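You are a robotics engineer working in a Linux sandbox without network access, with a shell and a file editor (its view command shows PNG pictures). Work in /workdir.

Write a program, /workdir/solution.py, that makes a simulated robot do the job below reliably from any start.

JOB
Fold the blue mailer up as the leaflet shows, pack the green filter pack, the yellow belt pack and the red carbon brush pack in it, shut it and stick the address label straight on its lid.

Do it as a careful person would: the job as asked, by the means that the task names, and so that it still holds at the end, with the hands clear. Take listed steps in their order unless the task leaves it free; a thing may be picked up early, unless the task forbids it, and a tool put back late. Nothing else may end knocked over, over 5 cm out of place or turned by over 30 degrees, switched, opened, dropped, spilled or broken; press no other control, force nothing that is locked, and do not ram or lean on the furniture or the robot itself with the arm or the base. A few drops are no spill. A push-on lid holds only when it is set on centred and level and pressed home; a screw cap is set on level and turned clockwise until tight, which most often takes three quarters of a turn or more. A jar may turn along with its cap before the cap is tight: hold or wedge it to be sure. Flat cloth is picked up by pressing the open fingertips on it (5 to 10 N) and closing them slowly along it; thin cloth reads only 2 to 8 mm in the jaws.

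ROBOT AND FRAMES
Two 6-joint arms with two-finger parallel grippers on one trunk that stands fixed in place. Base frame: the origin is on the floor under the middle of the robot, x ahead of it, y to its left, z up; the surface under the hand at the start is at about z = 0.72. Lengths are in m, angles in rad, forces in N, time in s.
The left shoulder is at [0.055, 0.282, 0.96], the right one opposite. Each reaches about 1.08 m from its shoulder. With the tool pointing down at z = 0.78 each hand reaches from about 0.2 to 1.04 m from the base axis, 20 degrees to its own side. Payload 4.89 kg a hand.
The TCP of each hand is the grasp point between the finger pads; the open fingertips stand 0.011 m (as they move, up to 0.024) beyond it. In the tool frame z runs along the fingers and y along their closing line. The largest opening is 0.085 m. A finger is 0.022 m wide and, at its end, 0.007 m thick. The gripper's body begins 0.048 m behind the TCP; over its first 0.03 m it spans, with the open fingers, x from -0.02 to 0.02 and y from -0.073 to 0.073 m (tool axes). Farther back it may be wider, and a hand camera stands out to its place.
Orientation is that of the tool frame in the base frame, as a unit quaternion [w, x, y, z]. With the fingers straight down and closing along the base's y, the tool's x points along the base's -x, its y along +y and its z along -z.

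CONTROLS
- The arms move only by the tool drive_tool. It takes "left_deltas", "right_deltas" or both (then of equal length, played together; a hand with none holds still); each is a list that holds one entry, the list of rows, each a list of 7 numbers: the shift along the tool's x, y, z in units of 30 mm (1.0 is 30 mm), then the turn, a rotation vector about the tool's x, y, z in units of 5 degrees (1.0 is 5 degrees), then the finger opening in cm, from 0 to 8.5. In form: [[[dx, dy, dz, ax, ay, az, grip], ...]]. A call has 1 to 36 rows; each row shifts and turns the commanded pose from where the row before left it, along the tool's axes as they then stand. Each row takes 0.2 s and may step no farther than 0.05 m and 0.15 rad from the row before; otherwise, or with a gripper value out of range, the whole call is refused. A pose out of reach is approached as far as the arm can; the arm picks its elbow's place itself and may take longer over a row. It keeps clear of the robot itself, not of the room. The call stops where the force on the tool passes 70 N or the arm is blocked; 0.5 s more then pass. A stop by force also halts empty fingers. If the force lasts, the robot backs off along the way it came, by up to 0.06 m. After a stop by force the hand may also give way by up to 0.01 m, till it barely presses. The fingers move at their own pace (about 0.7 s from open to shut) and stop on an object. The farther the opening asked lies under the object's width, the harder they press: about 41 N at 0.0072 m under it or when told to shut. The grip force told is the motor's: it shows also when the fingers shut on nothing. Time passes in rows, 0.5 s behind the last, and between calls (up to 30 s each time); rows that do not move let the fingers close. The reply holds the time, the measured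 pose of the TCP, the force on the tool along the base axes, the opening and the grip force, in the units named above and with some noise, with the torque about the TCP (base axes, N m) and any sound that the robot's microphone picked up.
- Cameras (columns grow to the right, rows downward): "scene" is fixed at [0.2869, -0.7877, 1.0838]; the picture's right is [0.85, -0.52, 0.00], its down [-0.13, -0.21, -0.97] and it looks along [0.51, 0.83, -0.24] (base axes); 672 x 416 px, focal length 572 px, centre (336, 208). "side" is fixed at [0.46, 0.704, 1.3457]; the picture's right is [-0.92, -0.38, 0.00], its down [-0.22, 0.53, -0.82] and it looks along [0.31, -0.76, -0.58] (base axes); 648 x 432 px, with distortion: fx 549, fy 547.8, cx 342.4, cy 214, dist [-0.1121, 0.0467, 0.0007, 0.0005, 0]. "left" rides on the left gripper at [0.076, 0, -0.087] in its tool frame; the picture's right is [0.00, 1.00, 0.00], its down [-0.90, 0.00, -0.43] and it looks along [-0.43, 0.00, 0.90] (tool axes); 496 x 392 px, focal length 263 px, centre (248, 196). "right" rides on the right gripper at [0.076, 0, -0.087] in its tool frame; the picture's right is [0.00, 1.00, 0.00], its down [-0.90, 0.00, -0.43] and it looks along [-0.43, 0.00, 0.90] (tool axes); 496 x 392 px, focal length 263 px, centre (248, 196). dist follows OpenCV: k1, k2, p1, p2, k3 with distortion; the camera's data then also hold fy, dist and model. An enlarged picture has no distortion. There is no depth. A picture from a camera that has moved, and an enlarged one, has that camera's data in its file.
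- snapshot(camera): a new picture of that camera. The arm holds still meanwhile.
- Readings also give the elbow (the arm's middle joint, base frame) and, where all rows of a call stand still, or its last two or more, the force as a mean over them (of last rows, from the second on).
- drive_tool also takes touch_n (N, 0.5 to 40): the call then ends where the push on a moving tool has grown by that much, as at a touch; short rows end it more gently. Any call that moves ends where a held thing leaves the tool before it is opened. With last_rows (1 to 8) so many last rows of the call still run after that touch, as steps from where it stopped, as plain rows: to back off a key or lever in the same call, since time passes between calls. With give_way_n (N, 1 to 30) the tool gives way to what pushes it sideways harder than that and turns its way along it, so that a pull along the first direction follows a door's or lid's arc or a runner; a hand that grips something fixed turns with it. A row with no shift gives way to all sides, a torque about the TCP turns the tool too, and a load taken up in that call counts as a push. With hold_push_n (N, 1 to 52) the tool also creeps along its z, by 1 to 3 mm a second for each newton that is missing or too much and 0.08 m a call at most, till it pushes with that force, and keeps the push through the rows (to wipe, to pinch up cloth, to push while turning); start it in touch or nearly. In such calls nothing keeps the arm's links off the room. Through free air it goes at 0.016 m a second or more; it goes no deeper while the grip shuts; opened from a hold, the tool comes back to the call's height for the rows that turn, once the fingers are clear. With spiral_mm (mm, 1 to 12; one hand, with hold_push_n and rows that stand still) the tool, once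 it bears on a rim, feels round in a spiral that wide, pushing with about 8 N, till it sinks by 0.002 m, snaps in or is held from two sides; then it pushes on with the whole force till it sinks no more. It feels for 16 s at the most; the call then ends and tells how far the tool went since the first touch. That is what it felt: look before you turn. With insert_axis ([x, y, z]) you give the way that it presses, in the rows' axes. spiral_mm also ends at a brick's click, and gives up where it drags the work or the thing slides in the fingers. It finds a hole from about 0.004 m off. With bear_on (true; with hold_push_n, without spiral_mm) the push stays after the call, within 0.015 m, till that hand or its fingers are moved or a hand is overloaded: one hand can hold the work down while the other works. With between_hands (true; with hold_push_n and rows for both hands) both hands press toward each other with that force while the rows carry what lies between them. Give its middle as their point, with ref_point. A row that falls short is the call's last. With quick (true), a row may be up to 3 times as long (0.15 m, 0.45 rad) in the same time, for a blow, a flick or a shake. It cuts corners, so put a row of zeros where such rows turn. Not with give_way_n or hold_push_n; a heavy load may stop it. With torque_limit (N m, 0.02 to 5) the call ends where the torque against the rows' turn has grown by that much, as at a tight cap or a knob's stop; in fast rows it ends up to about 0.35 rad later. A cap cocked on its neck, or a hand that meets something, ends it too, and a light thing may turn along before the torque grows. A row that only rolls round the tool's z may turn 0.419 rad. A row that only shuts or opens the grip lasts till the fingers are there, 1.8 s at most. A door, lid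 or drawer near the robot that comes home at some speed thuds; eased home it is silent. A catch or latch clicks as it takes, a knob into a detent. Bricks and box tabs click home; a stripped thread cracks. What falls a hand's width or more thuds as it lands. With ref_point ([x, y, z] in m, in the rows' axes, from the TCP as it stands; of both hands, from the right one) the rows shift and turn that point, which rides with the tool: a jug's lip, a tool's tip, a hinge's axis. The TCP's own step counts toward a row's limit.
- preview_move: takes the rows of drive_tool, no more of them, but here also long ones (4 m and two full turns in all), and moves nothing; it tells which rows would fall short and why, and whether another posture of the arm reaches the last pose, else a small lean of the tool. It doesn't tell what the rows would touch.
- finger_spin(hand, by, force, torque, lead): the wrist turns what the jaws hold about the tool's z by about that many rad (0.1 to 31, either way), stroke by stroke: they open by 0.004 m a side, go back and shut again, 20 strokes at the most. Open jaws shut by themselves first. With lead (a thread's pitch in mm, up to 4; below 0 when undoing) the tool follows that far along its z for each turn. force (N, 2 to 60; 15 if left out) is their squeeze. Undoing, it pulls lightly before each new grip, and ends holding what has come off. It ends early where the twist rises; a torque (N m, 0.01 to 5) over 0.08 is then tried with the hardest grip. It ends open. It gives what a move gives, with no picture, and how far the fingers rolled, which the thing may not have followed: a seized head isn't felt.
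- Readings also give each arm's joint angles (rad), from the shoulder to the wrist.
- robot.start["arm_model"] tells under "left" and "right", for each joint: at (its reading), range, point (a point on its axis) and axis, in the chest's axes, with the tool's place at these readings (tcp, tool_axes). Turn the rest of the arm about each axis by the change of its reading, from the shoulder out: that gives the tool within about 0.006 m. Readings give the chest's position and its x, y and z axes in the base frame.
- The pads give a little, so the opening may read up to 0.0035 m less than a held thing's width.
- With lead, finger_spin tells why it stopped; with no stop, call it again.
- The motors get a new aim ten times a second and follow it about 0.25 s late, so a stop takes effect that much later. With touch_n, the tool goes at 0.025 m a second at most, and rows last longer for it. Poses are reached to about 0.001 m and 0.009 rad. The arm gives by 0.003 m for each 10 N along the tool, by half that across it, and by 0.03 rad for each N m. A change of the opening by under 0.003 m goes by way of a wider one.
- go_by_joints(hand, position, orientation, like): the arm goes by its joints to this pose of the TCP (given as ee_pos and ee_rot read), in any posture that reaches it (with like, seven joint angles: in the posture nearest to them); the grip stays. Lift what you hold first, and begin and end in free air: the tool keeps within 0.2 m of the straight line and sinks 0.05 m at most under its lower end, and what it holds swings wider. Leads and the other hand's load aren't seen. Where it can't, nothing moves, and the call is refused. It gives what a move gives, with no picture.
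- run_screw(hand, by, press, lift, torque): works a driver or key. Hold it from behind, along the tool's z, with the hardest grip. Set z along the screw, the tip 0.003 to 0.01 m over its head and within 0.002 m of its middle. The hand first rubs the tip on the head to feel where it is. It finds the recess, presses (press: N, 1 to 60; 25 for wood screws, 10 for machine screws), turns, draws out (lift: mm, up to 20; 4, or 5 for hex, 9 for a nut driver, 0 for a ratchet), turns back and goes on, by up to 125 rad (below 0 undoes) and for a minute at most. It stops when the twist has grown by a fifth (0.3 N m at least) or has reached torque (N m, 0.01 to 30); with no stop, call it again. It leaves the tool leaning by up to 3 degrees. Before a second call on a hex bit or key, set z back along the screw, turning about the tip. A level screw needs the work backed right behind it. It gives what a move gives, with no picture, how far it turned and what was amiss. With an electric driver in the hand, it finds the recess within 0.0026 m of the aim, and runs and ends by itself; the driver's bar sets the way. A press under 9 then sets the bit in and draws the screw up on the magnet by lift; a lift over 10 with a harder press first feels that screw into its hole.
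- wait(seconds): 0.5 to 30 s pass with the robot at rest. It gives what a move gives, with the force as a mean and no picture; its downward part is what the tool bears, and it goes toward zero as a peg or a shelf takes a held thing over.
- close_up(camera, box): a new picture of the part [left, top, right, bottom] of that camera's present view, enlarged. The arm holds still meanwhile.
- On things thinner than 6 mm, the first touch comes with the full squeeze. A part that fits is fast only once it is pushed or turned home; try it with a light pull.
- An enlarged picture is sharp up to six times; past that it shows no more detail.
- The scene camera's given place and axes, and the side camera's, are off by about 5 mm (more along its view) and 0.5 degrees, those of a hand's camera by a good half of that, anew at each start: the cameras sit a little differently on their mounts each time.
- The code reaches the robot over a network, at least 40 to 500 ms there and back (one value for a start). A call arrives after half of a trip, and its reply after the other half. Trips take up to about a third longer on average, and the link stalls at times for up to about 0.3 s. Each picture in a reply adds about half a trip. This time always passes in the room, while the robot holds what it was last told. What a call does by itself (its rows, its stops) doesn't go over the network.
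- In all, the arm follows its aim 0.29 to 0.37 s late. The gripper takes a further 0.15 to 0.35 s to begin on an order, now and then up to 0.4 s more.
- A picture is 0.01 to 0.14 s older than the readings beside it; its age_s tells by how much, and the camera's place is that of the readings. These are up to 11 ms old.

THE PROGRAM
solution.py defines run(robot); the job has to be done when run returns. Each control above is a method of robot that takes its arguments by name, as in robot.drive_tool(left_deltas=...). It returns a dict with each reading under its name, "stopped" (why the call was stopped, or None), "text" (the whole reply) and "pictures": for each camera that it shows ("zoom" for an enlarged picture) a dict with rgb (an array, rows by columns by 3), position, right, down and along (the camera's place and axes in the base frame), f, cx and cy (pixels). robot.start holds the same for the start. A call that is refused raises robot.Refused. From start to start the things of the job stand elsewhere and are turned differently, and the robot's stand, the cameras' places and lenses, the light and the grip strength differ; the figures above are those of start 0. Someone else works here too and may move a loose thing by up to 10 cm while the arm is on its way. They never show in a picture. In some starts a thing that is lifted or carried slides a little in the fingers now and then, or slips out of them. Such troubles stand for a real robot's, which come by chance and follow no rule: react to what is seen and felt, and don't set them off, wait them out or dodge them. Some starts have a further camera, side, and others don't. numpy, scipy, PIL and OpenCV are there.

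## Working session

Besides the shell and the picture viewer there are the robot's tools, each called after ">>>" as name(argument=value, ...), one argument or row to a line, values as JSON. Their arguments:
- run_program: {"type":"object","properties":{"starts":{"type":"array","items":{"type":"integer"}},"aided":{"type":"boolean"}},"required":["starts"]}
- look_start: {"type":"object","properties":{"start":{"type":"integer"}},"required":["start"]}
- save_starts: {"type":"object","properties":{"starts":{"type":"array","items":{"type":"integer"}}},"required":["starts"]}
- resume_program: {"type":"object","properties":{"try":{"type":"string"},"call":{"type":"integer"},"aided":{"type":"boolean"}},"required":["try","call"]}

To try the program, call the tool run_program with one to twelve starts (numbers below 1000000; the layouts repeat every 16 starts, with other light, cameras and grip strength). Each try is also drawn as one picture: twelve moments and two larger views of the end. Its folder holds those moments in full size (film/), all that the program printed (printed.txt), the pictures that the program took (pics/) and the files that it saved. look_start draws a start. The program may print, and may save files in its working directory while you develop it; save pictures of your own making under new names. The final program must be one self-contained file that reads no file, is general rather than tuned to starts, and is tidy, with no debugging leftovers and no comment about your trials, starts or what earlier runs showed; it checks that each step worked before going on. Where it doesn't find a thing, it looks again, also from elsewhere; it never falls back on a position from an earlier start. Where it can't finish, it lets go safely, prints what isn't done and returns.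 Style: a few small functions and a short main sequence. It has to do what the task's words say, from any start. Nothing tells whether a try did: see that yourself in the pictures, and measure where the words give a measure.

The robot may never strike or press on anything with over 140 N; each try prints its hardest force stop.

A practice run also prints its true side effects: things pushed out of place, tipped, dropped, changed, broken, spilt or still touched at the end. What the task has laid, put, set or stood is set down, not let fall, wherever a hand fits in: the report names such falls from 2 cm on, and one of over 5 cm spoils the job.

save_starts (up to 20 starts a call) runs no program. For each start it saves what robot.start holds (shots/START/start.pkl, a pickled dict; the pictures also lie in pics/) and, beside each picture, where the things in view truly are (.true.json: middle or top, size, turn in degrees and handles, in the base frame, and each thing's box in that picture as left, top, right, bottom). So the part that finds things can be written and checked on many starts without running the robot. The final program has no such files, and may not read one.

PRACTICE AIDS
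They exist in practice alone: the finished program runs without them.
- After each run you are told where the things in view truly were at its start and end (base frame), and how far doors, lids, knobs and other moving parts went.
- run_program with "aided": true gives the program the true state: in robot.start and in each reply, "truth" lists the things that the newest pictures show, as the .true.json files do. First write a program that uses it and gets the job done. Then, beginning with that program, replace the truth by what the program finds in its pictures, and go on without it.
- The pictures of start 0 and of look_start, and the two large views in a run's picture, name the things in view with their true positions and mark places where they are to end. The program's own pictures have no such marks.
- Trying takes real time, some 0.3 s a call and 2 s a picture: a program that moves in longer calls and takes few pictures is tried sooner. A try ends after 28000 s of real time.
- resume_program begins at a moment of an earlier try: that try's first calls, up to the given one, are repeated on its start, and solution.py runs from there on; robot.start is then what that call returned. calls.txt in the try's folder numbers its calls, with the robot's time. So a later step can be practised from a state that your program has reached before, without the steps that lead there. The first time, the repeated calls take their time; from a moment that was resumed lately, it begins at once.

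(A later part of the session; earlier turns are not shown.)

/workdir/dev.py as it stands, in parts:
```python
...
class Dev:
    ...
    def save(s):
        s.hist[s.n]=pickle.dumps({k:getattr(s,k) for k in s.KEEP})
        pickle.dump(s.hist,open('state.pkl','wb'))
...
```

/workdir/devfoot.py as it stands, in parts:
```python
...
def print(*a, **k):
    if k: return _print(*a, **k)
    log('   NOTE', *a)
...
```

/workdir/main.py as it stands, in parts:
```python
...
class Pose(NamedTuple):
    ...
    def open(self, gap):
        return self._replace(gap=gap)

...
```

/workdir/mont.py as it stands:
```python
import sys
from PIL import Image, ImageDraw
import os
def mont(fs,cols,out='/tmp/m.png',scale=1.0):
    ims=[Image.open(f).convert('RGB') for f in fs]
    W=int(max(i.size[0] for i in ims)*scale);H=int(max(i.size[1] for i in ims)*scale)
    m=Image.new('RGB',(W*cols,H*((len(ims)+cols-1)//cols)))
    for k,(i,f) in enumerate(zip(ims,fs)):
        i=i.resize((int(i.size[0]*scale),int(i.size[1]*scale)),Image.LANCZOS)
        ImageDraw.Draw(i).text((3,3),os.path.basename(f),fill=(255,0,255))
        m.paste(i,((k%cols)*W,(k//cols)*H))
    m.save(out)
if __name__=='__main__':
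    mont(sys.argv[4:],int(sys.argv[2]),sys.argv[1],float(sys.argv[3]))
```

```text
truly, at the start (base frame, m): blue mailer middle [0.727, -0.053, 0.721], turned -99.0 degrees; green filter pack middle [0.745, 0.25, 0.729], turned 58.0 degrees; blue mailer inside top [0.731, -0.053, 0.723], turned -99.0 degrees; yellow belt pack middle [0.892, 0.246, 0.728], turned -66.0 degrees; red carbon brush pack middle [1.005, 0.091, 0.729], turned -131.0 degrees; address label middle [0.909, -0.394, 0.795], turned -77.0 degrees; blue mailer right inner wall middle [0.696, -0.249, 0.721], turned to 0.0 degrees (shut 90.0, open 0.0); blue mailer right wall top middle [0.701, -0.216, 0.721], turned to 0.0 degrees (shut 90.0, open 0.0); blue mailer right outer wall middle [0.707, -0.181, 0.721], turned to -0.0 degrees (shut 90.0, open 0.0); blue mailer right front ear middle [0.626, -0.156, 0.721], turned to -0.0 degrees (shut 90.0, open 0.0); blue mailer right back ear middle [0.791, -0.183, 0.721], turned to 0.0 degrees (shut 90.0, open 0.0); blue mailer right lid wing middle [0.876, -0.188, 0.721], turned to 0.0 degrees (shut 90.0, open 0.0); blue mailer front wall middle [0.644, -0.039, 0.721], turned to -0.0 degrees (shut 90.0, open 0.0); blue mailer back wall middle [0.812, -0.066, 0.721], turned to -0.0 degrees (shut 90.0, open 0.0); label feeder middle [0.955, -0.383, 0.757], turned -77.0 degrees; blue mailer lid middle [0.894, -0.08, 0.721], turned to -0.0 degrees (shut 90.0, open 0.0)
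truly, at the end (base frame, m): blue mailer middle [0.712, -0.069, 0.721], turned -88.0 degrees; green filter pack middle [0.718, -0.119, 0.732], turned 2.0 degrees; blue mailer inside top [0.716, -0.068, 0.723], turned -88.0 degrees; yellow belt pack middle [0.713, -0.012, 0.731], turned 3.0 degrees; red carbon brush pack middle [0.718, -0.063, 0.732], turned -178.0 degrees; address label middle [0.713, -0.086, 0.784], turned -87.0 degrees; blue mailer right wall top middle [0.716, -0.164, 0.785], turned to 86.2 degrees (shut 90.0, open 0.0); blue mailer left wall top middle [0.709, 0.027, 0.785], turned to 90.3 degrees (shut 90.0, open 0.0); blue mailer right lid wing middle [0.717, -0.156, 0.759], turned to 89.1 degrees (shut 90.0, open 0.0); blue mailer left lid wing middle [0.711, 0.018, 0.759], turned to 90.9 degrees (shut 90.0, open 0.0); blue mailer right front ear middle [0.686, -0.165, 0.752], turned to 89.5 degrees (shut 90.0, open 0.0); blue mailer left front ear middle [0.678, 0.025, 0.752], turned to 89.5 degrees (shut 90.0, open 0.0); blue mailer right outer wall middle [0.716, -0.167, 0.753], turned to 89.6 degrees (shut 90.0, open 0.0); blue mailer left outer wall middle [0.709, 0.03, 0.753], turned to 89.6 degrees (shut 90.0, open 0.0); blue mailer right inner wall middle [0.716, -0.16, 0.754], turned to 93.1 degrees (shut 90.0, open 0.0); blue mailer left inner wall middle [0.709, 0.023, 0.754], turned to 89.0 degrees (shut 90.0, open 0.0)
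truly, parts that move: blue mailer right inner wall turns from 90 (shut) to 0 (open) degrees: 0 at the start, 0 to 109.1 on the way, 93.1 at the end; blue mailer right wall top turns from 90 (shut) to 0 (open) degrees: 0 at the start, -0.4 to 87.8 on the way, 86.2 at the end; blue mailer right outer wall turns from 90 (shut) to 0 (open) degrees: -0 at the start, -0 to 90.5 on the way, 89.6 at the end; blue mailer right front ear turns from 90 (shut) to 0 (open) degrees: -0 at the start, -55.5 to 169 on the way, 89.5 at the end; blue mailer right back ear turns from 90 (shut) to 0 (open) degrees: 0 at the start, -32.7 to 153.4 on the way, 89.5 at the end; blue mailer right lid wing turns from 90 (shut) to 0 (open) degrees: 0 at the start, 0 to 160.4 on the way, 89.1 at the end; blue mailer front wall turns from 90 (shut) to 0 (open) degrees: -0 at the start, -0 to 154.2 on the way, 89.1 at the end; blue mailer back wall turns from 90 (shut) to 0 (open) degrees: -0 at the start, -0 to 149.7 on the way, 91 at the end
The mailer is folded, packed, shut and labelled.

start 250: the program ran to its end; ended at 948 s after 418 calls; force stops 0; side effects: none; picture: runs/108_start250/film.png
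truly, at the start (base frame, m): blue mailer middle [0.719, 0.02, 0.721], turned -109.0 degrees; green filter pack middle [0.855, 0.32, 0.729], turned 134.0 degrees; blue mailer inside top [0.723, 0.019, 0.723], turned -109.0 degrees; yellow belt pack middle [0.98, 0.279, 0.728], turned 146.0 degrees; red carbon brush pack middle [0.911, 0.192, 0.729], turned 151.0 degrees; address label middle [1.002, -0.314, 0.795], turned -104.0 degrees; blue mailer right inner wall middle [0.654, -0.168, 0.721], turned to 0.0 degrees (shut 90.0, open 0.0); blue mailer right wall top middle [0.665, -0.135, 0.721], turned to 0.0 degrees (shut 90.0, open 0.0); blue mailer right outer wall middle [0.676, -0.102, 0.721], turned to -0.0 degrees (shut 90.0, open 0.0); blue mailer right front ear middle [0.601, -0.064, 0.721], turned to -0.0 degrees (shut 90.0, open 0.0); blue mailer right back ear middle [0.759, -0.119, 0.721], turned to 0.0 degrees (shut 90.0, open 0.0); blue mailer right lid wing middle [0.842, -0.139, 0.721], turned to 0.0 degrees (shut 90.0, open 0.0); blue mailer front wall middle [0.639, 0.048, 0.721], turned to -0.0 degrees (shut 90.0, open 0.0); blue mailer back wall middle [0.8, -0.008, 0.721], turned to -0.0 degrees (shut 90.0, open 0.0); blue mailer left inner wall middle [0.785, 0.208, 0.721], turned to 0.0 degrees (shut 90.0, open 0.0); blue mailer left front ear middle [0.68, 0.16, 0.721], turned to -0.0 degrees (shut 90.0, open 0.0)
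truly, at the end (base frame, m): blue mailer middle [0.709, -0.002, 0.721], turned -87.0 degrees; green filter pack middle [0.717, -0.05, 0.732], turned -174.0 degrees; blue mailer inside top [0.713, -0.002, 0.723], turned -87.0 degrees; yellow belt pack middle [0.709, 0.008, 0.731], turned -176.0 degrees; red carbon brush pack middle [0.711, 0.056, 0.732], turned -176.0 degrees; address label middle [0.711, -0.019, 0.784], turned -87.0 degrees; blue mailer left wall top middle [0.703, 0.093, 0.784], turned to 92.1 degrees (shut 90.0, open 0.0); blue mailer right wall top middle [0.714, -0.097, 0.785], turned to 87.6 degrees (shut 90.0, open 0.0); blue mailer left front ear middle [0.673, 0.091, 0.752], turned to 89.5 degrees (shut 90.0, open 0.0); blue mailer left lid wing middle [0.705, 0.085, 0.759], turned to 91.1 degrees (shut 90.0, open 0.0); blue mailer right lid wing middle [0.715, -0.089, 0.759], turned to 89.1 degrees (shut 90.0, open 0.0); blue mailer left outer wall middle [0.703, 0.096, 0.753], turned to 89.6 degrees (shut 90.0, open 0.0); blue mailer right front ear middle [0.684, -0.099, 0.752], turned to 89.5 degrees (shut 90.0, open 0.0); blue mailer right outer wall middle [0.715, -0.1, 0.753], turned to 89.6 degrees (shut 90.0, open 0.0); blue mailer left inner wall middle [0.703, 0.089, 0.753], turned to 87.2 degrees (shut 90.0, open 0.0); blue mailer right inner wall middle [0.714, -0.093, 0.754], turned to 91.8 degrees (shut 90.0, open 0.0)
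truly, parts that move: blue mailer right inner wall turns from 90 (shut) to 0 (open) degrees: 0 at the start, 0 to 109.8 on the way, 91.8 at the end; blue mailer right wall top turns from 90 (shut) to 0 (open) degrees: 0 at the start, -0.4 to 89.3 on the way, 87.6 at the end; blue mailer right outer wall turns from 90 (shut) to 0 (open) degrees: -0 at the start, -0 to 90.5 on the way, 89.6 at the end; blue mailer right front ear turns from 90 (shut) to 0 (open) degrees: -0 at the start, -37.9 to 168.8 on the way, 89.5 at the end; blue mailer right back ear turns from 90 (shut) to 0 (open) degrees: 0 at the start, -32.2 to 157.5 on the way, 89.5 at the end; blue mailer right lid wing turns from 90 (shut) to 0 (open) degrees: 0 at the start, 0 to 163 on the way, 89.1 at the end; blue mailer front wall turns from 90 (shut) to 0 (open) degrees: -0 at the start, -0 to 149.5 on the way, 89.1 at the end; blue mailer back wall turns from 90 (shut) to 0 (open) degrees: -0 at the start, -0 to 149.3 on the way, 91.1 at the end
The mailer is folded, packed, shut and labelled.

start 251: the program ran to its end; ended at 954 s after 385 calls; force stops 0; side effects: none; picture: runs/108_start251/film.png
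truly, at the start (base frame, m): blue mailer middle [0.648, -0.106, 0.721], turned -77.0 degrees; green filter pack middle [0.462, 0.15, 0.729], turned 71.0 degrees; blue mailer inside top [0.652, -0.105, 0.723], turned -77.0 degrees; yellow belt pack middle [0.644, 0.342, 0.728], turned -124.0 degrees; red carbon brush pack middle [0.686, 0.23, 0.729], turned -66.0 degrees; address label middle [0.94, -0.314, 0.795], turned -49.0 degrees; blue mailer right inner wall middle [0.695, -0.3, 0.721], turned to 0.0 degrees (shut 90.0, open 0.0); blue mailer right wall top middle [0.687, -0.267, 0.721], turned to 0.0 degrees (shut 90.0, open 0.0); blue mailer right outer wall middle [0.679, -0.233, 0.721], turned to -0.0 degrees (shut 90.0, open 0.0); blue mailer right front ear middle [0.595, -0.241, 0.721], turned to -0.0 degrees (shut 90.0, open 0.0); blue mailer right back ear middle [0.757, -0.202, 0.721], turned to 0.0 degrees (shut 90.0, open 0.0); blue mailer right lid wing middle [0.838, -0.174, 0.721], turned to 0.0 degrees (shut 90.0, open 0.0); blue mailer front wall middle [0.566, -0.126, 0.721], turned to 0.0 degrees (shut 90.0, open 0.0); blue mailer back wall middle [0.731, -0.086, 0.721], turned to -0.0 degrees (shut 90.0, open 0.0); blue mailer left inner wall middle [0.602, 0.087, 0.721], turned to 0.0 degrees (shut 90.0, open 0.0); label feeder middle [0.976, -0.282, 0.757], turned -49.0 degrees
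truly, at the end (base frame, m): blue mailer middle [0.612, -0.121, 0.721], turned -51.0 degrees; green filter pack middle [0.646, -0.158, 0.732], turned -142.0 degrees; blue mailer inside top [0.615, -0.118, 0.723], turned -51.0 degrees; yellow belt pack middle [0.576, -0.076, 0.731], turned -140.0 degrees; red carbon brush pack middle [0.61, -0.112, 0.732], turned 39.0 degrees; address label middle [0.616, -0.132, 0.784], turned -51.0 degrees; blue mailer right wall top middle [0.672, -0.195, 0.785], turned to 90.0 degrees (shut 90.0, open 0.0); blue mailer left wall top middle [0.552, -0.047, 0.785], turned to 89.1 degrees (shut 90.0, open 0.0); blue mailer right lid wing middle [0.667, -0.187, 0.759], turned to 90.7 degrees (shut 90.0, open 0.0); blue mailer right front ear middle [0.648, -0.214, 0.752], turned to 89.5 degrees (shut 90.0, open 0.0); blue mailer right outer wall middle [0.674, -0.197, 0.753], turned to 89.6 degrees (shut 90.0, open 0.0); blue mailer left front ear middle [0.528, -0.066, 0.752], turned to 89.5 degrees (shut 90.0, open 0.0); blue mailer left lid wing middle [0.558, -0.053, 0.759], turned to 91.6 degrees (shut 90.0, open 0.0); blue mailer left outer wall middle [0.55, -0.044, 0.753], turned to 89.6 degrees (shut 90.0, open 0.0); blue mailer right inner wall middle [0.669, -0.192, 0.754], turned to 89.3 degrees (shut 90.0, open 0.0); blue mailer left inner wall middle [0.554, -0.05, 0.754], turned to 90.2 degrees (shut 90.0, open 0.0)
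truly, parts that move: blue mailer right inner wall turns from 90 (shut) to 0 (open) degrees: 0 at the start, 0 to 108.9 on the way, 89.3 at the end; blue mailer right wall top turns from 90 (shut) to 0 (open) degrees: 0 at the start, -0.4 to 91.6 on the way, 90 at the end; blue mailer right outer wall turns from 90 (shut) to 0 (open) degrees: -0 at the start, -0 to 90.5 on the way, 89.6 at the end; blue mailer right front ear turns from 90 (shut) to 0 (open) degrees: -0 at the start, -37.9 to 163 on the way, 89.5 at the end; blue mailer right back ear turns from 90 (shut) to 0 (open) degrees: 0 at the start, -32 to 161.2 on the way, 89.5 at the end; blue mailer right lid wing turns from 90 (shut) to 0 (open) degrees: 0 at the start, 0 to 164.5 on the way, 90.7 at the end; blue mailer front wall turns from 90 (shut) to 0 (open) degrees: 0 at the start, 0 to 149.5 on the way, 89.1 at the end; blue mailer back wall turns from 90 (shut) to 0 (open) degrees: -0 at the start, -0 to 149.3 on the way, 91.2 at the end
The mailer is folded, packed, shut and labelled.

start 252: the program ran to its end; ended at 981 s after 410 calls; force stops 0; side effects: none; picture: runs/108_start252/film.png
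truly, at the start (base frame, m): blue mailer middle [0.576, -0.161, 0.721], turned -57.0 degrees; green filter pack middle [0.604, 0.23, 0.729], turned -31.0 degrees; blue mailer inside top [0.579, -0.158, 0.723], turned -57.0 degrees; yellow belt pack middle [0.575, 0.094, 0.728], turned 116.0 degrees; red carbon brush pack middle [0.346, 0.036, 0.729], turned 64.0 degrees; address label middle [0.873, -0.241, 0.795], turned -62.0 degrees; blue mailer right front ear middle [0.571, -0.306, 0.721], turned to -0.0 degrees (shut 90.0, open 0.0); blue mailer right outer wall middle [0.648, -0.269, 0.721], turned to -0.0 degrees (shut 90.0, open 0.0); blue mailer right wall top middle [0.667, -0.298, 0.721], turned to 0.0 degrees (shut 90.0, open 0.0); blue mailer right inner wall middle [0.686, -0.327, 0.721], turned to 0.0 degrees (shut 90.0, open 0.0); blue mailer front wall middle [0.505, -0.207, 0.721], turned to 0.0 degrees (shut 90.0, open 0.0); blue mailer right back ear middle [0.711, -0.214, 0.721], turned to 0.0 degrees (shut 90.0, open 0.0); blue mailer back wall middle [0.647, -0.114, 0.721], turned to -0.0 degrees (shut 90.0, open 0.0); blue mailer left lid wing middle [0.656, 0.024, 0.721], turned to 0.0 degrees (shut 90.0, open 0.0); blue mailer left back ear middle [0.581, -0.016, 0.721], turned to 0.0 degrees (shut 90.0, open 0.0); blue mailer left inner wall middle [0.467, 0.006, 0.721], turned to 0.0 degrees (shut 90.0, open 0.0)
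truly, at the end (base frame, m): blue mailer middle [0.561, -0.211, 0.721], turned -50.0 degrees; green filter pack middle [0.565, -0.212, 0.732], turned 41.0 degrees; blue mailer inside top [0.564, -0.208, 0.723], turned -50.0 degrees; yellow belt pack middle [0.524, -0.166, 0.731], turned -139.0 degrees; red carbon brush pack middle [0.599, -0.255, 0.732], turned -139.0 degrees; address label middle [0.572, -0.225, 0.784], turned -50.0 degrees; blue mailer right wall top middle [0.622, -0.283, 0.785], turned to 87.0 degrees (shut 90.0, open 0.0); blue mailer left wall top middle [0.499, -0.138, 0.784], turned to 92.6 degrees (shut 90.0, open 0.0); blue mailer right lid wing middle [0.618, -0.276, 0.759], turned to 89.7 degrees (shut 90.0, open 0.0); blue mailer right front ear middle [0.599, -0.303, 0.752], turned to 89.5 degrees (shut 90.0, open 0.0); blue mailer right outer wall middle [0.625, -0.286, 0.753], turned to 89.6 degrees (shut 90.0, open 0.0); blue mailer left front ear middle [0.476, -0.158, 0.752], turned to 89.5 degrees (shut 90.0, open 0.0); blue mailer left lid wing middle [0.506, -0.144, 0.759], turned to 91.5 degrees (shut 90.0, open 0.0); blue mailer left outer wall middle [0.497, -0.136, 0.753], turned to 89.6 degrees (shut 90.0, open 0.0); blue mailer right inner wall middle [0.62, -0.28, 0.754], turned to 92.4 degrees (shut 90.0, open 0.0); blue mailer left inner wall middle [0.501, -0.141, 0.753], turned to 86.8 degrees (shut 90.0, open 0.0)
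truly, parts that move: blue mailer right front ear turns from 90 (shut) to 0 (open) degrees: -0 at the start, -43.2 to 172 on the way, 89.5 at the end; blue mailer right outer wall turns from 90 (shut) to 0 (open) degrees: -0 at the start, -0.1 to 90.5 on the way, 89.6 at the end; blue mailer right wall top turns from 90 (shut) to 0 (open) degrees: 0 at the start, -0.4 to 88.5 on the way, 87 at the end; blue mailer right inner wall turns from 90 (shut) to 0 (open) degrees: 0 at the start, 0 to 107 on the way, 92.4 at the end; blue mailer front wall turns from 90 (shut) to 0 (open) degrees: 0 at the start, 0 to 150.8 on the way, 89.1 at the end; blue mailer right back ear turns from 90 (shut) to 0 (open) degrees: 0 at the start, -35.1 to 153.1 on the way, 89.5 at the end; blue mailer back wall turns from 90 (shut) to 0 (open) degrees: -0 at the start, -0 to 149.9 on the way, 91.2 at the end; blue mailer left lid wing turns from 90 (shut) to 0 (open) degrees: 0 at the start, 0 to 163.3 on the way, 91.5 at the end
The mailer is folded, packed, shut and labelled.
```

```bash
cd /workdir && python3 - <<'EOF'
import glob
from PIL import Image
fs=sorted(glob.glob('runs/108_start245/pics/*.png'))
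print([f.split('/')[-1] for f in fs[-26:]])
import mont
mont.mont(fs[-20:],5,'/tmp/m245.png',0.75)
EOF
tail -n 75 runs/108_start245/calls.txt | cut -c1-210
```

```text
['346_left.png', '347_right.png', '356_left.png', '357_right.png', '359_left.png', '360_right.png', '372_left.png', '373_right.png', '375_left.png', '376_right.png', '388_left.png', '389_right.png', '391_left.png', '392_right.png', '401_left.png', '402_right.png', '404_left.png', '405_right.png', '408_right.png', '410_right.png', '414_right.png', '417_left.png', '424_left.png', '425_right.png', '433_left.png', '434_right.png']
306 747.0 s drive_tool
307 747.3 s snapshot
308 747.8 s snapshot
309 751.6 s drive_tool
310 751.9 s snapshot
311 752.4 s snapshot
312 756.0 s drive_tool
313 765.7 s drive_tool
314 775.2 s drive_tool
315 781.8 s drive_tool
316 789.4 s drive_tool
317 797.6 s drive_tool
318 798.8 s drive_tool
319 805.7 s drive_tool
320 809.5 s drive_tool
321 814.5 s drive_tool
322 814.8 s snapshot
323 815.3 s snapshot
324 819.2 s drive_tool
325 819.5 s snapshot
326 820.0 s snapshot
327 823.5 s drive_tool
328 833.5 s drive_tool
329 840.9 s drive_tool
330 846.0 s drive_tool
331 849.1 s drive_tool
332 851.9 s drive_tool
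333 856.6 s drive_tool
334 860.8 s drive_tool
335 864.6 s drive_tool
336 869.0 s drive_tool
337 869.3 s snapshot
338 869.8 s snapshot
339 873.6 s drive_tool
340 873.9 s snapshot
341 874.4 s snapshot
342 877.9 s drive_tool
343 885.2 s drive_tool
344 889.8 s drive_tool
345 892.7 s drive_tool
346 895.4 s drive_tool
347 897.8 s drive_tool
348 901.3 s drive_tool
349 901.6 s snapshot
350 902.1 s snapshot
351 905.8 s drive_tool
352 906.1 s snapshot
353 906.6 s snapshot
354 910.1 s drive_tool
355 913.7 s drive_tool
356 914.0 s snapshot
357 919.3 s drive_tool
358 919.6 s snapshot
359 925.2 s drive_tool
360 930.2 s drive_tool
361 930.5 s snapshot
362 934.3 s drive_tool
363 937.9 s drive_tool
364 938.2 s snapshot
365 940.6 s drive_tool
366 944.7 s drive_tool
367 947.7 s drive_tool
368 953.9 s drive_tool
369 955.5 s drive_tool
370 959.5 s drive_tool
371 959.8 s snapshot
372 960.2 s snapshot
373 966.8 s drive_tool
374 972.1 s drive_tool
375 977.6 s drive_tool
376 982.9 s drive_tool
377 984.3 s drive_tool
378 986.7 s drive_tool
379 987.0 s snapshot
380 987.5 s snapshot
```

View /tmp/m245.png

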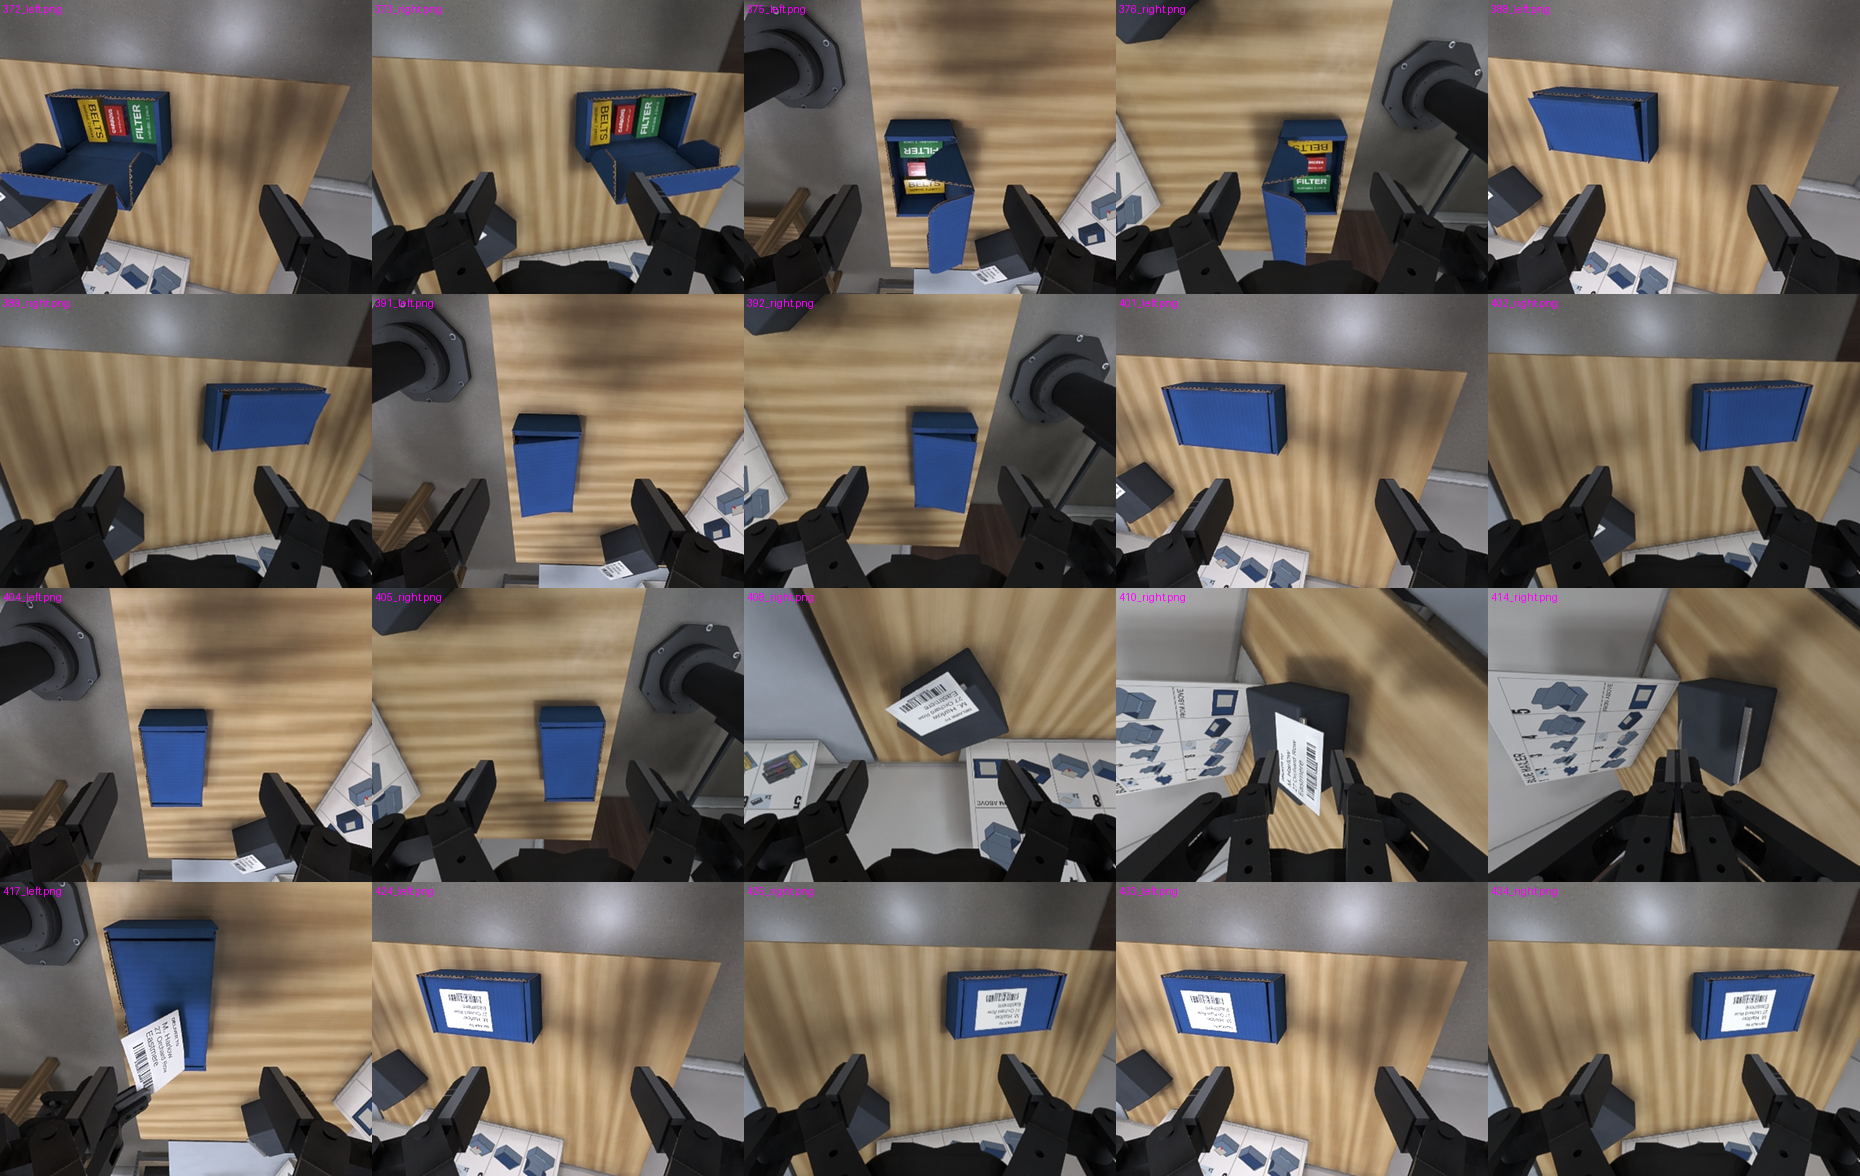

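View /workdir/runs/108_start243/film.png

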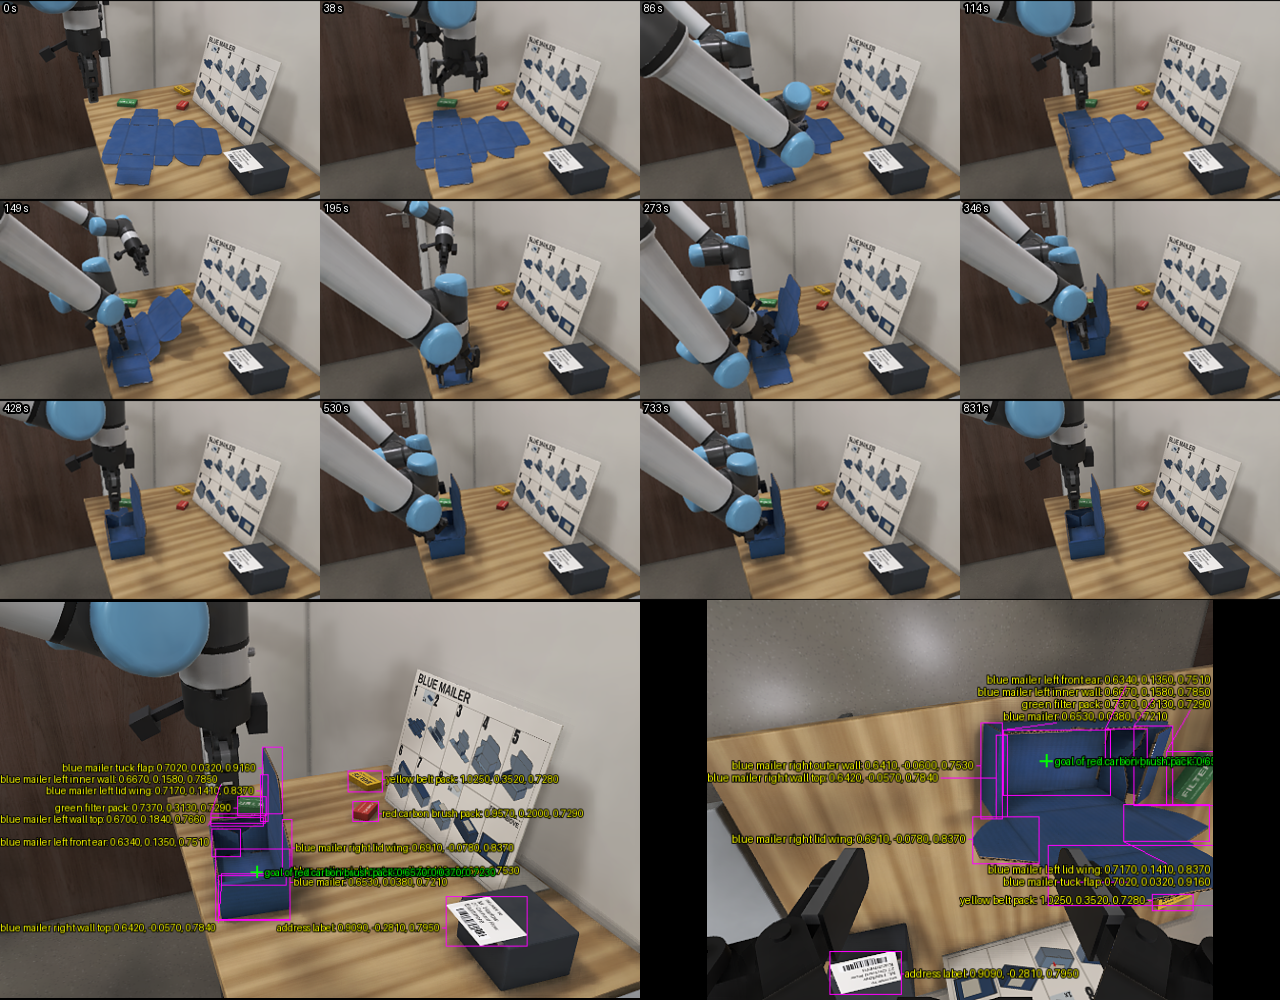

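```bash
cd /workdir && python3 - <<'EOF'
import glob
from PIL import Image, ImageDraw
def sheet(items,cols,out,size):
    m=Image.new('RGB',(size[0]*cols,size[1]*((len(items)+cols-1)//cols)))
    for k,(f,box) in enumerate(items):
        im=Image.open(f).convert('RGB').crop(box).resize(size,Image.LANCZOS)
        ImageDraw.Draw(im).text((4,4),f.split('/')[1][-3:]+' '+f.split('/')[-1],fill=(255,0,255))
        m.paste(im,((k%cols)*size[0],(k//cols)*size[1]))
    m.save(out)
p='runs/108_start245/pics/'
q=sorted(glob.glob('runs/108_start244/pics/*_left.png'))[-1]
sheet([(p+f,(40,90,260,240)) for f in ('401_left.png','424_left.png','433_left.png')]+[(q,(40,90,260,240))],2,'/tmp/a.png',(660,450))
fs=sorted(glob.glob('runs/108_start243/pics/*.png'))
print([f.split('/')[-1] for f in fs[-28:]])
L=[f for f in fs[-20:]]
items=[]
for k,f in enumerate(L):
    j=k%4
    items.append((f,[(40,90,300,290),(230,90,490,290),(110,110,370,310),(130,110,390,310)][j]))
sheet(items,4,'/tmp/b.png',(455,350))
EOF
awk 'NR>=135' runs/108_start243/calls.txt | awk '{printf "%s:%s%s ", $1,$2,substr($4,1,1)}'; echo; cat devfoot.py extra.py | head -120
```

```text
['129_left.png', '130_right.png', '132_left.png', '133_right.png', '147_left.png', '148_right.png', '150_left.png', '151_right.png', '177_left.png', '178_right.png', '180_left.png', '181_right.png', '200_left.png', '201_right.png', '203_left.png', '204_right.png', '256_left.png', '257_right.png', '259_left.png', '260_right.png', '306_left.png', '307_right.png', '309_left.png', '310_right.png', '355_left.png', '356_right.png', '358_left.png', '359_right.png']
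135:347.9d 136:350.2d 137:352.5d 138:354.3d 139:356.0d 140:359.0d 141:360.5d 142:362.6d 143:366.1d 144:366.4s 145:366.7s 146:370.4d 147:370.6s 148:370.9s 149:374.4d 150:380.9d 151:385.6d 152:388.3d 153:390.2d 154:392.7d 155:395.1d 156:397.2d 157:401.9d 158:406.2d 159:411.7d 160:415.8d 161:419.8d 162:424.4d 163:427.9d 164:428.1s 165:428.5s 166:432.2d 167:432.4s 168:432.8s 169:436.3d 170:445.4d 171:447.3d 172:449.8d 173:452.4d 174:454.6d 175:459.3d 176:463.7d 177:470.0d 178:474.0d 179:477.2d 180:479.6d 181:481.1d 182:483.4d 183:486.9d 184:490.1d 185:492.5d 186:494.0d 187:496.4d 188:499.8d 189:503.0d 190:505.3d 191:507.7d 192:511.2d 193:514.0d 194:516.4d 195:518.6d 196:521.0d 197:524.5d 198:527.8d 199:530.1d 200:531.6d 201:534.0d 202:537.5d 203:540.8d 204:543.2d 205:545.4d 206:547.7d 207:549.5d 208:551.2d 209:554.2d 210:555.7d 211:557.9d 212:561.6d 213:564.9d 214:568.5d 215:568.7s 216:569.1s 217:572.7d 218:573.0s 219:573.4s 220:576.8d 221:586.3d 222:594.1d 223:599.8d 224:603.9d 225:606.8d 226:609.1d 227:611.5d 228:615.1d 229:617.9d 230:620.2d 231:621.7d 232:624.0d 233:627.6d 234:630.9d 235:633.2d 236:635.5d 237:639.0d 238:641.9d 239:644.3d 240:645.8d 241:647.4d 242:649.7d 243:653.2d 244:656.2d 245:658.5d 246:660.9d 247:664.4d 248:666.8d 249:669.0d 250:670.6d 251:672.8d 252:675.1d 253:676.9d 254:678.6d 255:681.6d 256:683.1d 257:685.2d 258:689.1d 259:692.4d 260:696.0d 261:696.3s 262:696.6s 263:700.3d 264:700.6s 265:701.0s 266:704.4d 267:714.1d 268:722.1d 269:727.7d 270:731.4d 271:733.3d 272:735.6d 273:738.0d 274:741.5d 275:744.3d 276:746.6d 277:748.2d 278:750.5d 279:754.0d 280:756.8d 281:759.1d 282:761.4d 283:764.9d 284:767.8d 285:770.1d 286:772.3d 287:774.7d 288:778.2d 289:781.0d 290:783.3d 291:784.8d 292:787.1d 293:790.6d 294:793.4d 295:795.7d 296:797.2d 297:798.7d 298:801.0d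 299:802.8d 300:804.5d 301:807.5d 302:809.0d 303:811.2d 304:815.1d 305:818.4d 306:822.0d 307:822.2s 308:822.6s 309:826.2d 310:826.5s 311:826.9s 312:830.5d 

# ======== development harness (not part of the final program)
import pickle, glob, time, sys, traceback
np.set_printoptions(precision=1, suppress=True, linewidth=200)
LOG = open('log.txt', 'w'); T0 = time.time()
def log(*a): print(*a, file=LOG); LOG.flush()
TRIES = 3
Cell.force = lambda self, side: np.array(self.reading[HAND[side] + '_ft_force'], float)
_print = print
def print(*a, **k):
    if k: return _print(*a, **k)
    log('   NOTE', *a)
def short(n): return ''.join(w[0] for w in n.split()).upper()+('g' if 'wing' in n else '')
class Spy:
    def __init__(s, robot):
        s.r = robot; s.start = robot.start; s.Refused = robot.Refused; s.n = 0; s.T = {}; s.cell = None; s.t = 0; s.shots = 0; s.truth(robot.start)
    def truth(s, st):
        for t in st.get('truth') or []: s.T[t['name']] = t; t['n'] = s.n
    def __getattr__(s, name):
        def call(**k):
            out = getattr(s.r, name)(**k); s.n += 1; s.truth(out); c = s.cell
            fr = [f for f in traceback.extract_stack()[:-1] if f.name not in ('move', 'move_both', 'look_from', 'views', '<listcomp>', '<lambda>', '<dictcomp>')]
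            tag = f'{fr[-2].name}>{fr[-1].name}:{fr[-1].lineno}'
            if name == 'snapshot':
                pickle.dump(dict(picture=out['pictures'][k['camera']], reading={a: b for a, b in c.reading.items() if a not in ('pictures', 'truth', 'arm_model')}, truth=out.get('truth'), state=state(c), tag=tag, camera=k['camera']), open(f'snap_{s.n:03d}.pkl', 'wb'))
            if 't' in out:
                old = c.reading; c.reading = out; s.t = out['t']
                extra = [l[:110] for l in out['text'].split('\n') if not l.startswith(('t:', 'left_', 'right_', 'chest', 'left joints', 'right joints', 'stops so far'))]
                f = c.box or Frame(0, 0, 720, 0)
                log(f"#{s.n} t={out['t']:.0f} {tag}", *[f"{HAND[h][0].upper()}{f.local(c.hand(h).tip)} F{rot_z(-f.yaw)@c.force(h)} g{c.gap(h):.1f}" for h in SIDES if HAND[h]+'_deltas' in k or np.linalg.norm(c.force(h)) > 6], *extra)
                c.reading = old
            return out
        return call
    def report(s, what=''):
        c = s.cell; m = s.T.get('blue mailer'); o = f'   == {what} #{s.n} real {time.time()-T0:.0f} box {np.array(c.box) if c.box else None} ' + ' '.join(f'{short(k)}={v:.0f}' for k, v in c.angles.items())
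        if m and c.box:
            o += f"\n      TRUE off {c.box.local(np.array(m['centre'])*1000)-(0,0,1.5)} yaw {wrap(m['yaw']+90-c.box.yaw):.1f} tilt {m['tilt']} " + ' '.join(sorted(f"{short(n[12:])}={t['now']:.0f}" for n, t in s.T.items() if 'now' in t and s.n-t['n'] < 2 and abs(t['now']) > 2.5))
        log(o)
def state(c): return pickle.loads(pickle.dumps({k: plain(v) for k, v in c.__dict__.items() if k not in ('robot', 'reading', 'move')}))
def plain(v):
    if isinstance(v, (Frame, Pose)): return (type(v).__name__, tuple(v))
    if isinstance(v, dict): return {k: plain(x) for k, x in v.items()}
    return v
def unplain(v):
    if isinstance(v, tuple) and len(v) == 2 and isinstance(v[0], str) and v[0] in ('Frame', 'Pose'): return globals()[v[0]](*v[1])
    if isinstance(v, dict): return {k: unplain(x) for k, x in v.items()}
    return v
def run(robot):
    global SPY
    SPY = spy = Spy(robot); marks = {}; first = 0
    if RESUME:
        marks = pickle.load(open(f'/workdir/runs/{RESUME[0]}/marks.pkl', 'rb')); first = RESUME[1]
        cell = Cell.__new__(Cell); spy.n, st, cell.reading = marks[first]; cell.__dict__.update(unplain(st)); cell.robot = spy
    else: cell = Cell(spy)
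    spy.cell = cell
    for i, (name, step, expected) in list(enumerate(JOB))[first:LAST]:
        marks[i] = (spy.n, state(cell), {a: b for a, b in cell.reading.items() if a not in ('pictures', 'truth', 'arm_model')}); pickle.dump(marks, open('marks.pkl', 'wb'))
        log(f'STEP {i} {name} (call {spy.n})')
        try:
            if not any(attempt(cell, step, expected) for _ in range(TRIES)): raise Trouble('gave up')
        except Exception:
            log('FAILED', traceback.format_exc()[-900:]); spy.report('failed'); spy.snapshot(camera='left'); spy.snapshot(camera='right'); spy.report('failed'); _print('failed at', i, name); return
        log(f'   real {time.time()-T0:.0f}')
    marks[LAST or len(JOB)] = (spy.n, state(cell), {a: b for a, b in cell.reading.items() if a not in ('pictures', 'truth', 'arm_model')}); pickle.dump(marks, open('marks.pkl', 'wb'))
    extra(cell, spy)
def extra(cell, spy): pass
_inside=packs_inside
def packs_inside(cell):
    r=_inside(cell); o='   packs '+' '.join(f'{k[0]}{np.array(v)[[0,1,3]]}' for k,v in r.items())
    if SPY.T:
        b=true_box(SPY); o+=' TRUE '+' '.join(f"{n[0]}{b.local(np.array(t['centre'])*1000)[:2]}" for n,t in SPY.T.items() if 'pack' in n and SPY.n-t['n']<1)+f' box {cell.box.local(b[:3])[:2]}'
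    log(o); return r
def true_angles(spy):
    T={n[12:].replace(' wall top',' top').replace(' wall','').replace('lid wing','wing').replace(' flap',''): t for n,t in spy.T.items() if 'now' in t and spy.n-t['n']<2}
    A={k:t['now'] for k,t in T.items()}; b=true_box(spy)
    def el(k,sg):
        a=rot_z(-b.yaw)@T[k]['axis']*(1 if 'left' in k else -1)*sg; return np.degrees(np.arctan2(a[2],a[0]*sg))
    for k in T:
        for w,sg in (('front',-1),('back',1)):
            if w+' ear' in k and w not in A: A[w]=el(k,sg)
    for k in T:
        if 'wing' in k and 'lid' not in A and 'back' in A: A['lid']=wrap(el(k,1)-A['back'])
    return A
def true_box(spy):
    m=spy.T['blue mailer']; ys=[]
    for n,t in spy.T.items():
        if 'outer wall' in n and spy.n-t['n']<2: sg=1 if 'left' in n else -1; ys.append(np.degrees(np.arctan2(sg*t['axis'][1],sg*t['axis'][0])))
    return Frame(m['centre'][0]*1000,m['centre'][1]*1000,720,np.mean(ys+[wrap(m['yaw']+90)]))
_measure=measure; _fit=fit_mailer; MATCH=[]
def fit_mailer(*a,**k): r=_fit(*a,**k); MATCH.append(round(float(r[2]),2)); return r
def measure(cell,expected=(),**k):
    before=cell.box; MATCH.clear(); spy=SPY
    try: _measure(cell,expected,**k)
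    except Trouble: log('   measure FAILED',MATCH); raise
    m=max(MATCH[-3:])
    if len(MATCH)>3: log('   NOTE matches',MATCH)
    o=f'   measure {m:.2f} moved {before.local(cell.box[:3])[:2]} {cell.box.yaw-before.yaw:.1f} z {cell.box.z:.1f} '
    if spy.T:
        b=true_box(spy); A=true_angles(spy); e=cell.box.local(b[:3]); o+=f'ERR {e[:2]} {b.yaw-cell.box.yaw:.1f} '+' '.join(f"{short(k)}={v:.0f}/{A.get(k,-99):.0f}" for k,v in cell.angles.items() if k in expected or k in ('front','back') or abs(v-A.get(k,v))>8)
        o+=' | '+' '.join(f'{short(k)}={v:.0f}' for k,v in A.items() if k not in cell.angles and abs(v)>3)
        if OVERRIDE:
            if np.hypot(*e[:2])>3 or abs(b.yaw-cell.box.yaw)>1.5: cell.box=b._replace(z=cell.box.z); o+=' OVERRIDE'
            cell.angles.update({k:v for k,v in A.items() if k in cell.angles or abs(v)>3})
    else: o+=' '.join(f"{short(k)}={v:.0f}" for k,v in cell.angles.items() if k in expected or k in ('front','back'))
    log(o); return m
OVERRIDE=False
def midstep(robot,run_,step,gaps):
    global SPY
    SPY=spy=Spy(robot); marks=pickle.load(open(f'/workdir/runs/{run_}/marks.pkl','rb'))
    cell=Cell.__new__(Cell); _,st,_=marks[step]; cell.__dict__.update(unplain(st)); cell.robot=spy; cell.reading=robot.start; spy.cell=cell
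    cell.aim={s:cell.hand(s,g) for s,g in zip(SIDES,gaps)}; return cell
def peek(cell,tag='',p=(0,-90,45),half=80,cams=('scene',),keys=None):
    import json
    for cam in cams:
        if cam in HAND.values(): SPY.snapshot(camera=cam); continue
        c=CAMS[cam]; P=cell.box.world(p)/1000-c['position']; z=P@c['along']; u=c['cx']+c['f']*(P@c['right'])/z; v=c['cy']+c['f']*(P@c['down'])/z; k=c['f']*half/1000/z
        SPY.close_up(camera=cam,box=[int(max(0,u-k*1.3)),int(max(0,v-k)),int(min(c['W'],u+k*1.3)),int(min(c['H'],v+k))])
    A=true_angles(SPY); b=true_box(SPY)
    log(f'     PEEK {tag} box {cell.box.local(b[:3])[:2]} {b.yaw-cell.box.yaw:.1f}',*[f'{short(k)}={v:.0f}' for k,v in sorted(A.items()) if abs(v)>3 and (not keys or any(x in k for x in keys))])
def cams_of(run_):
```

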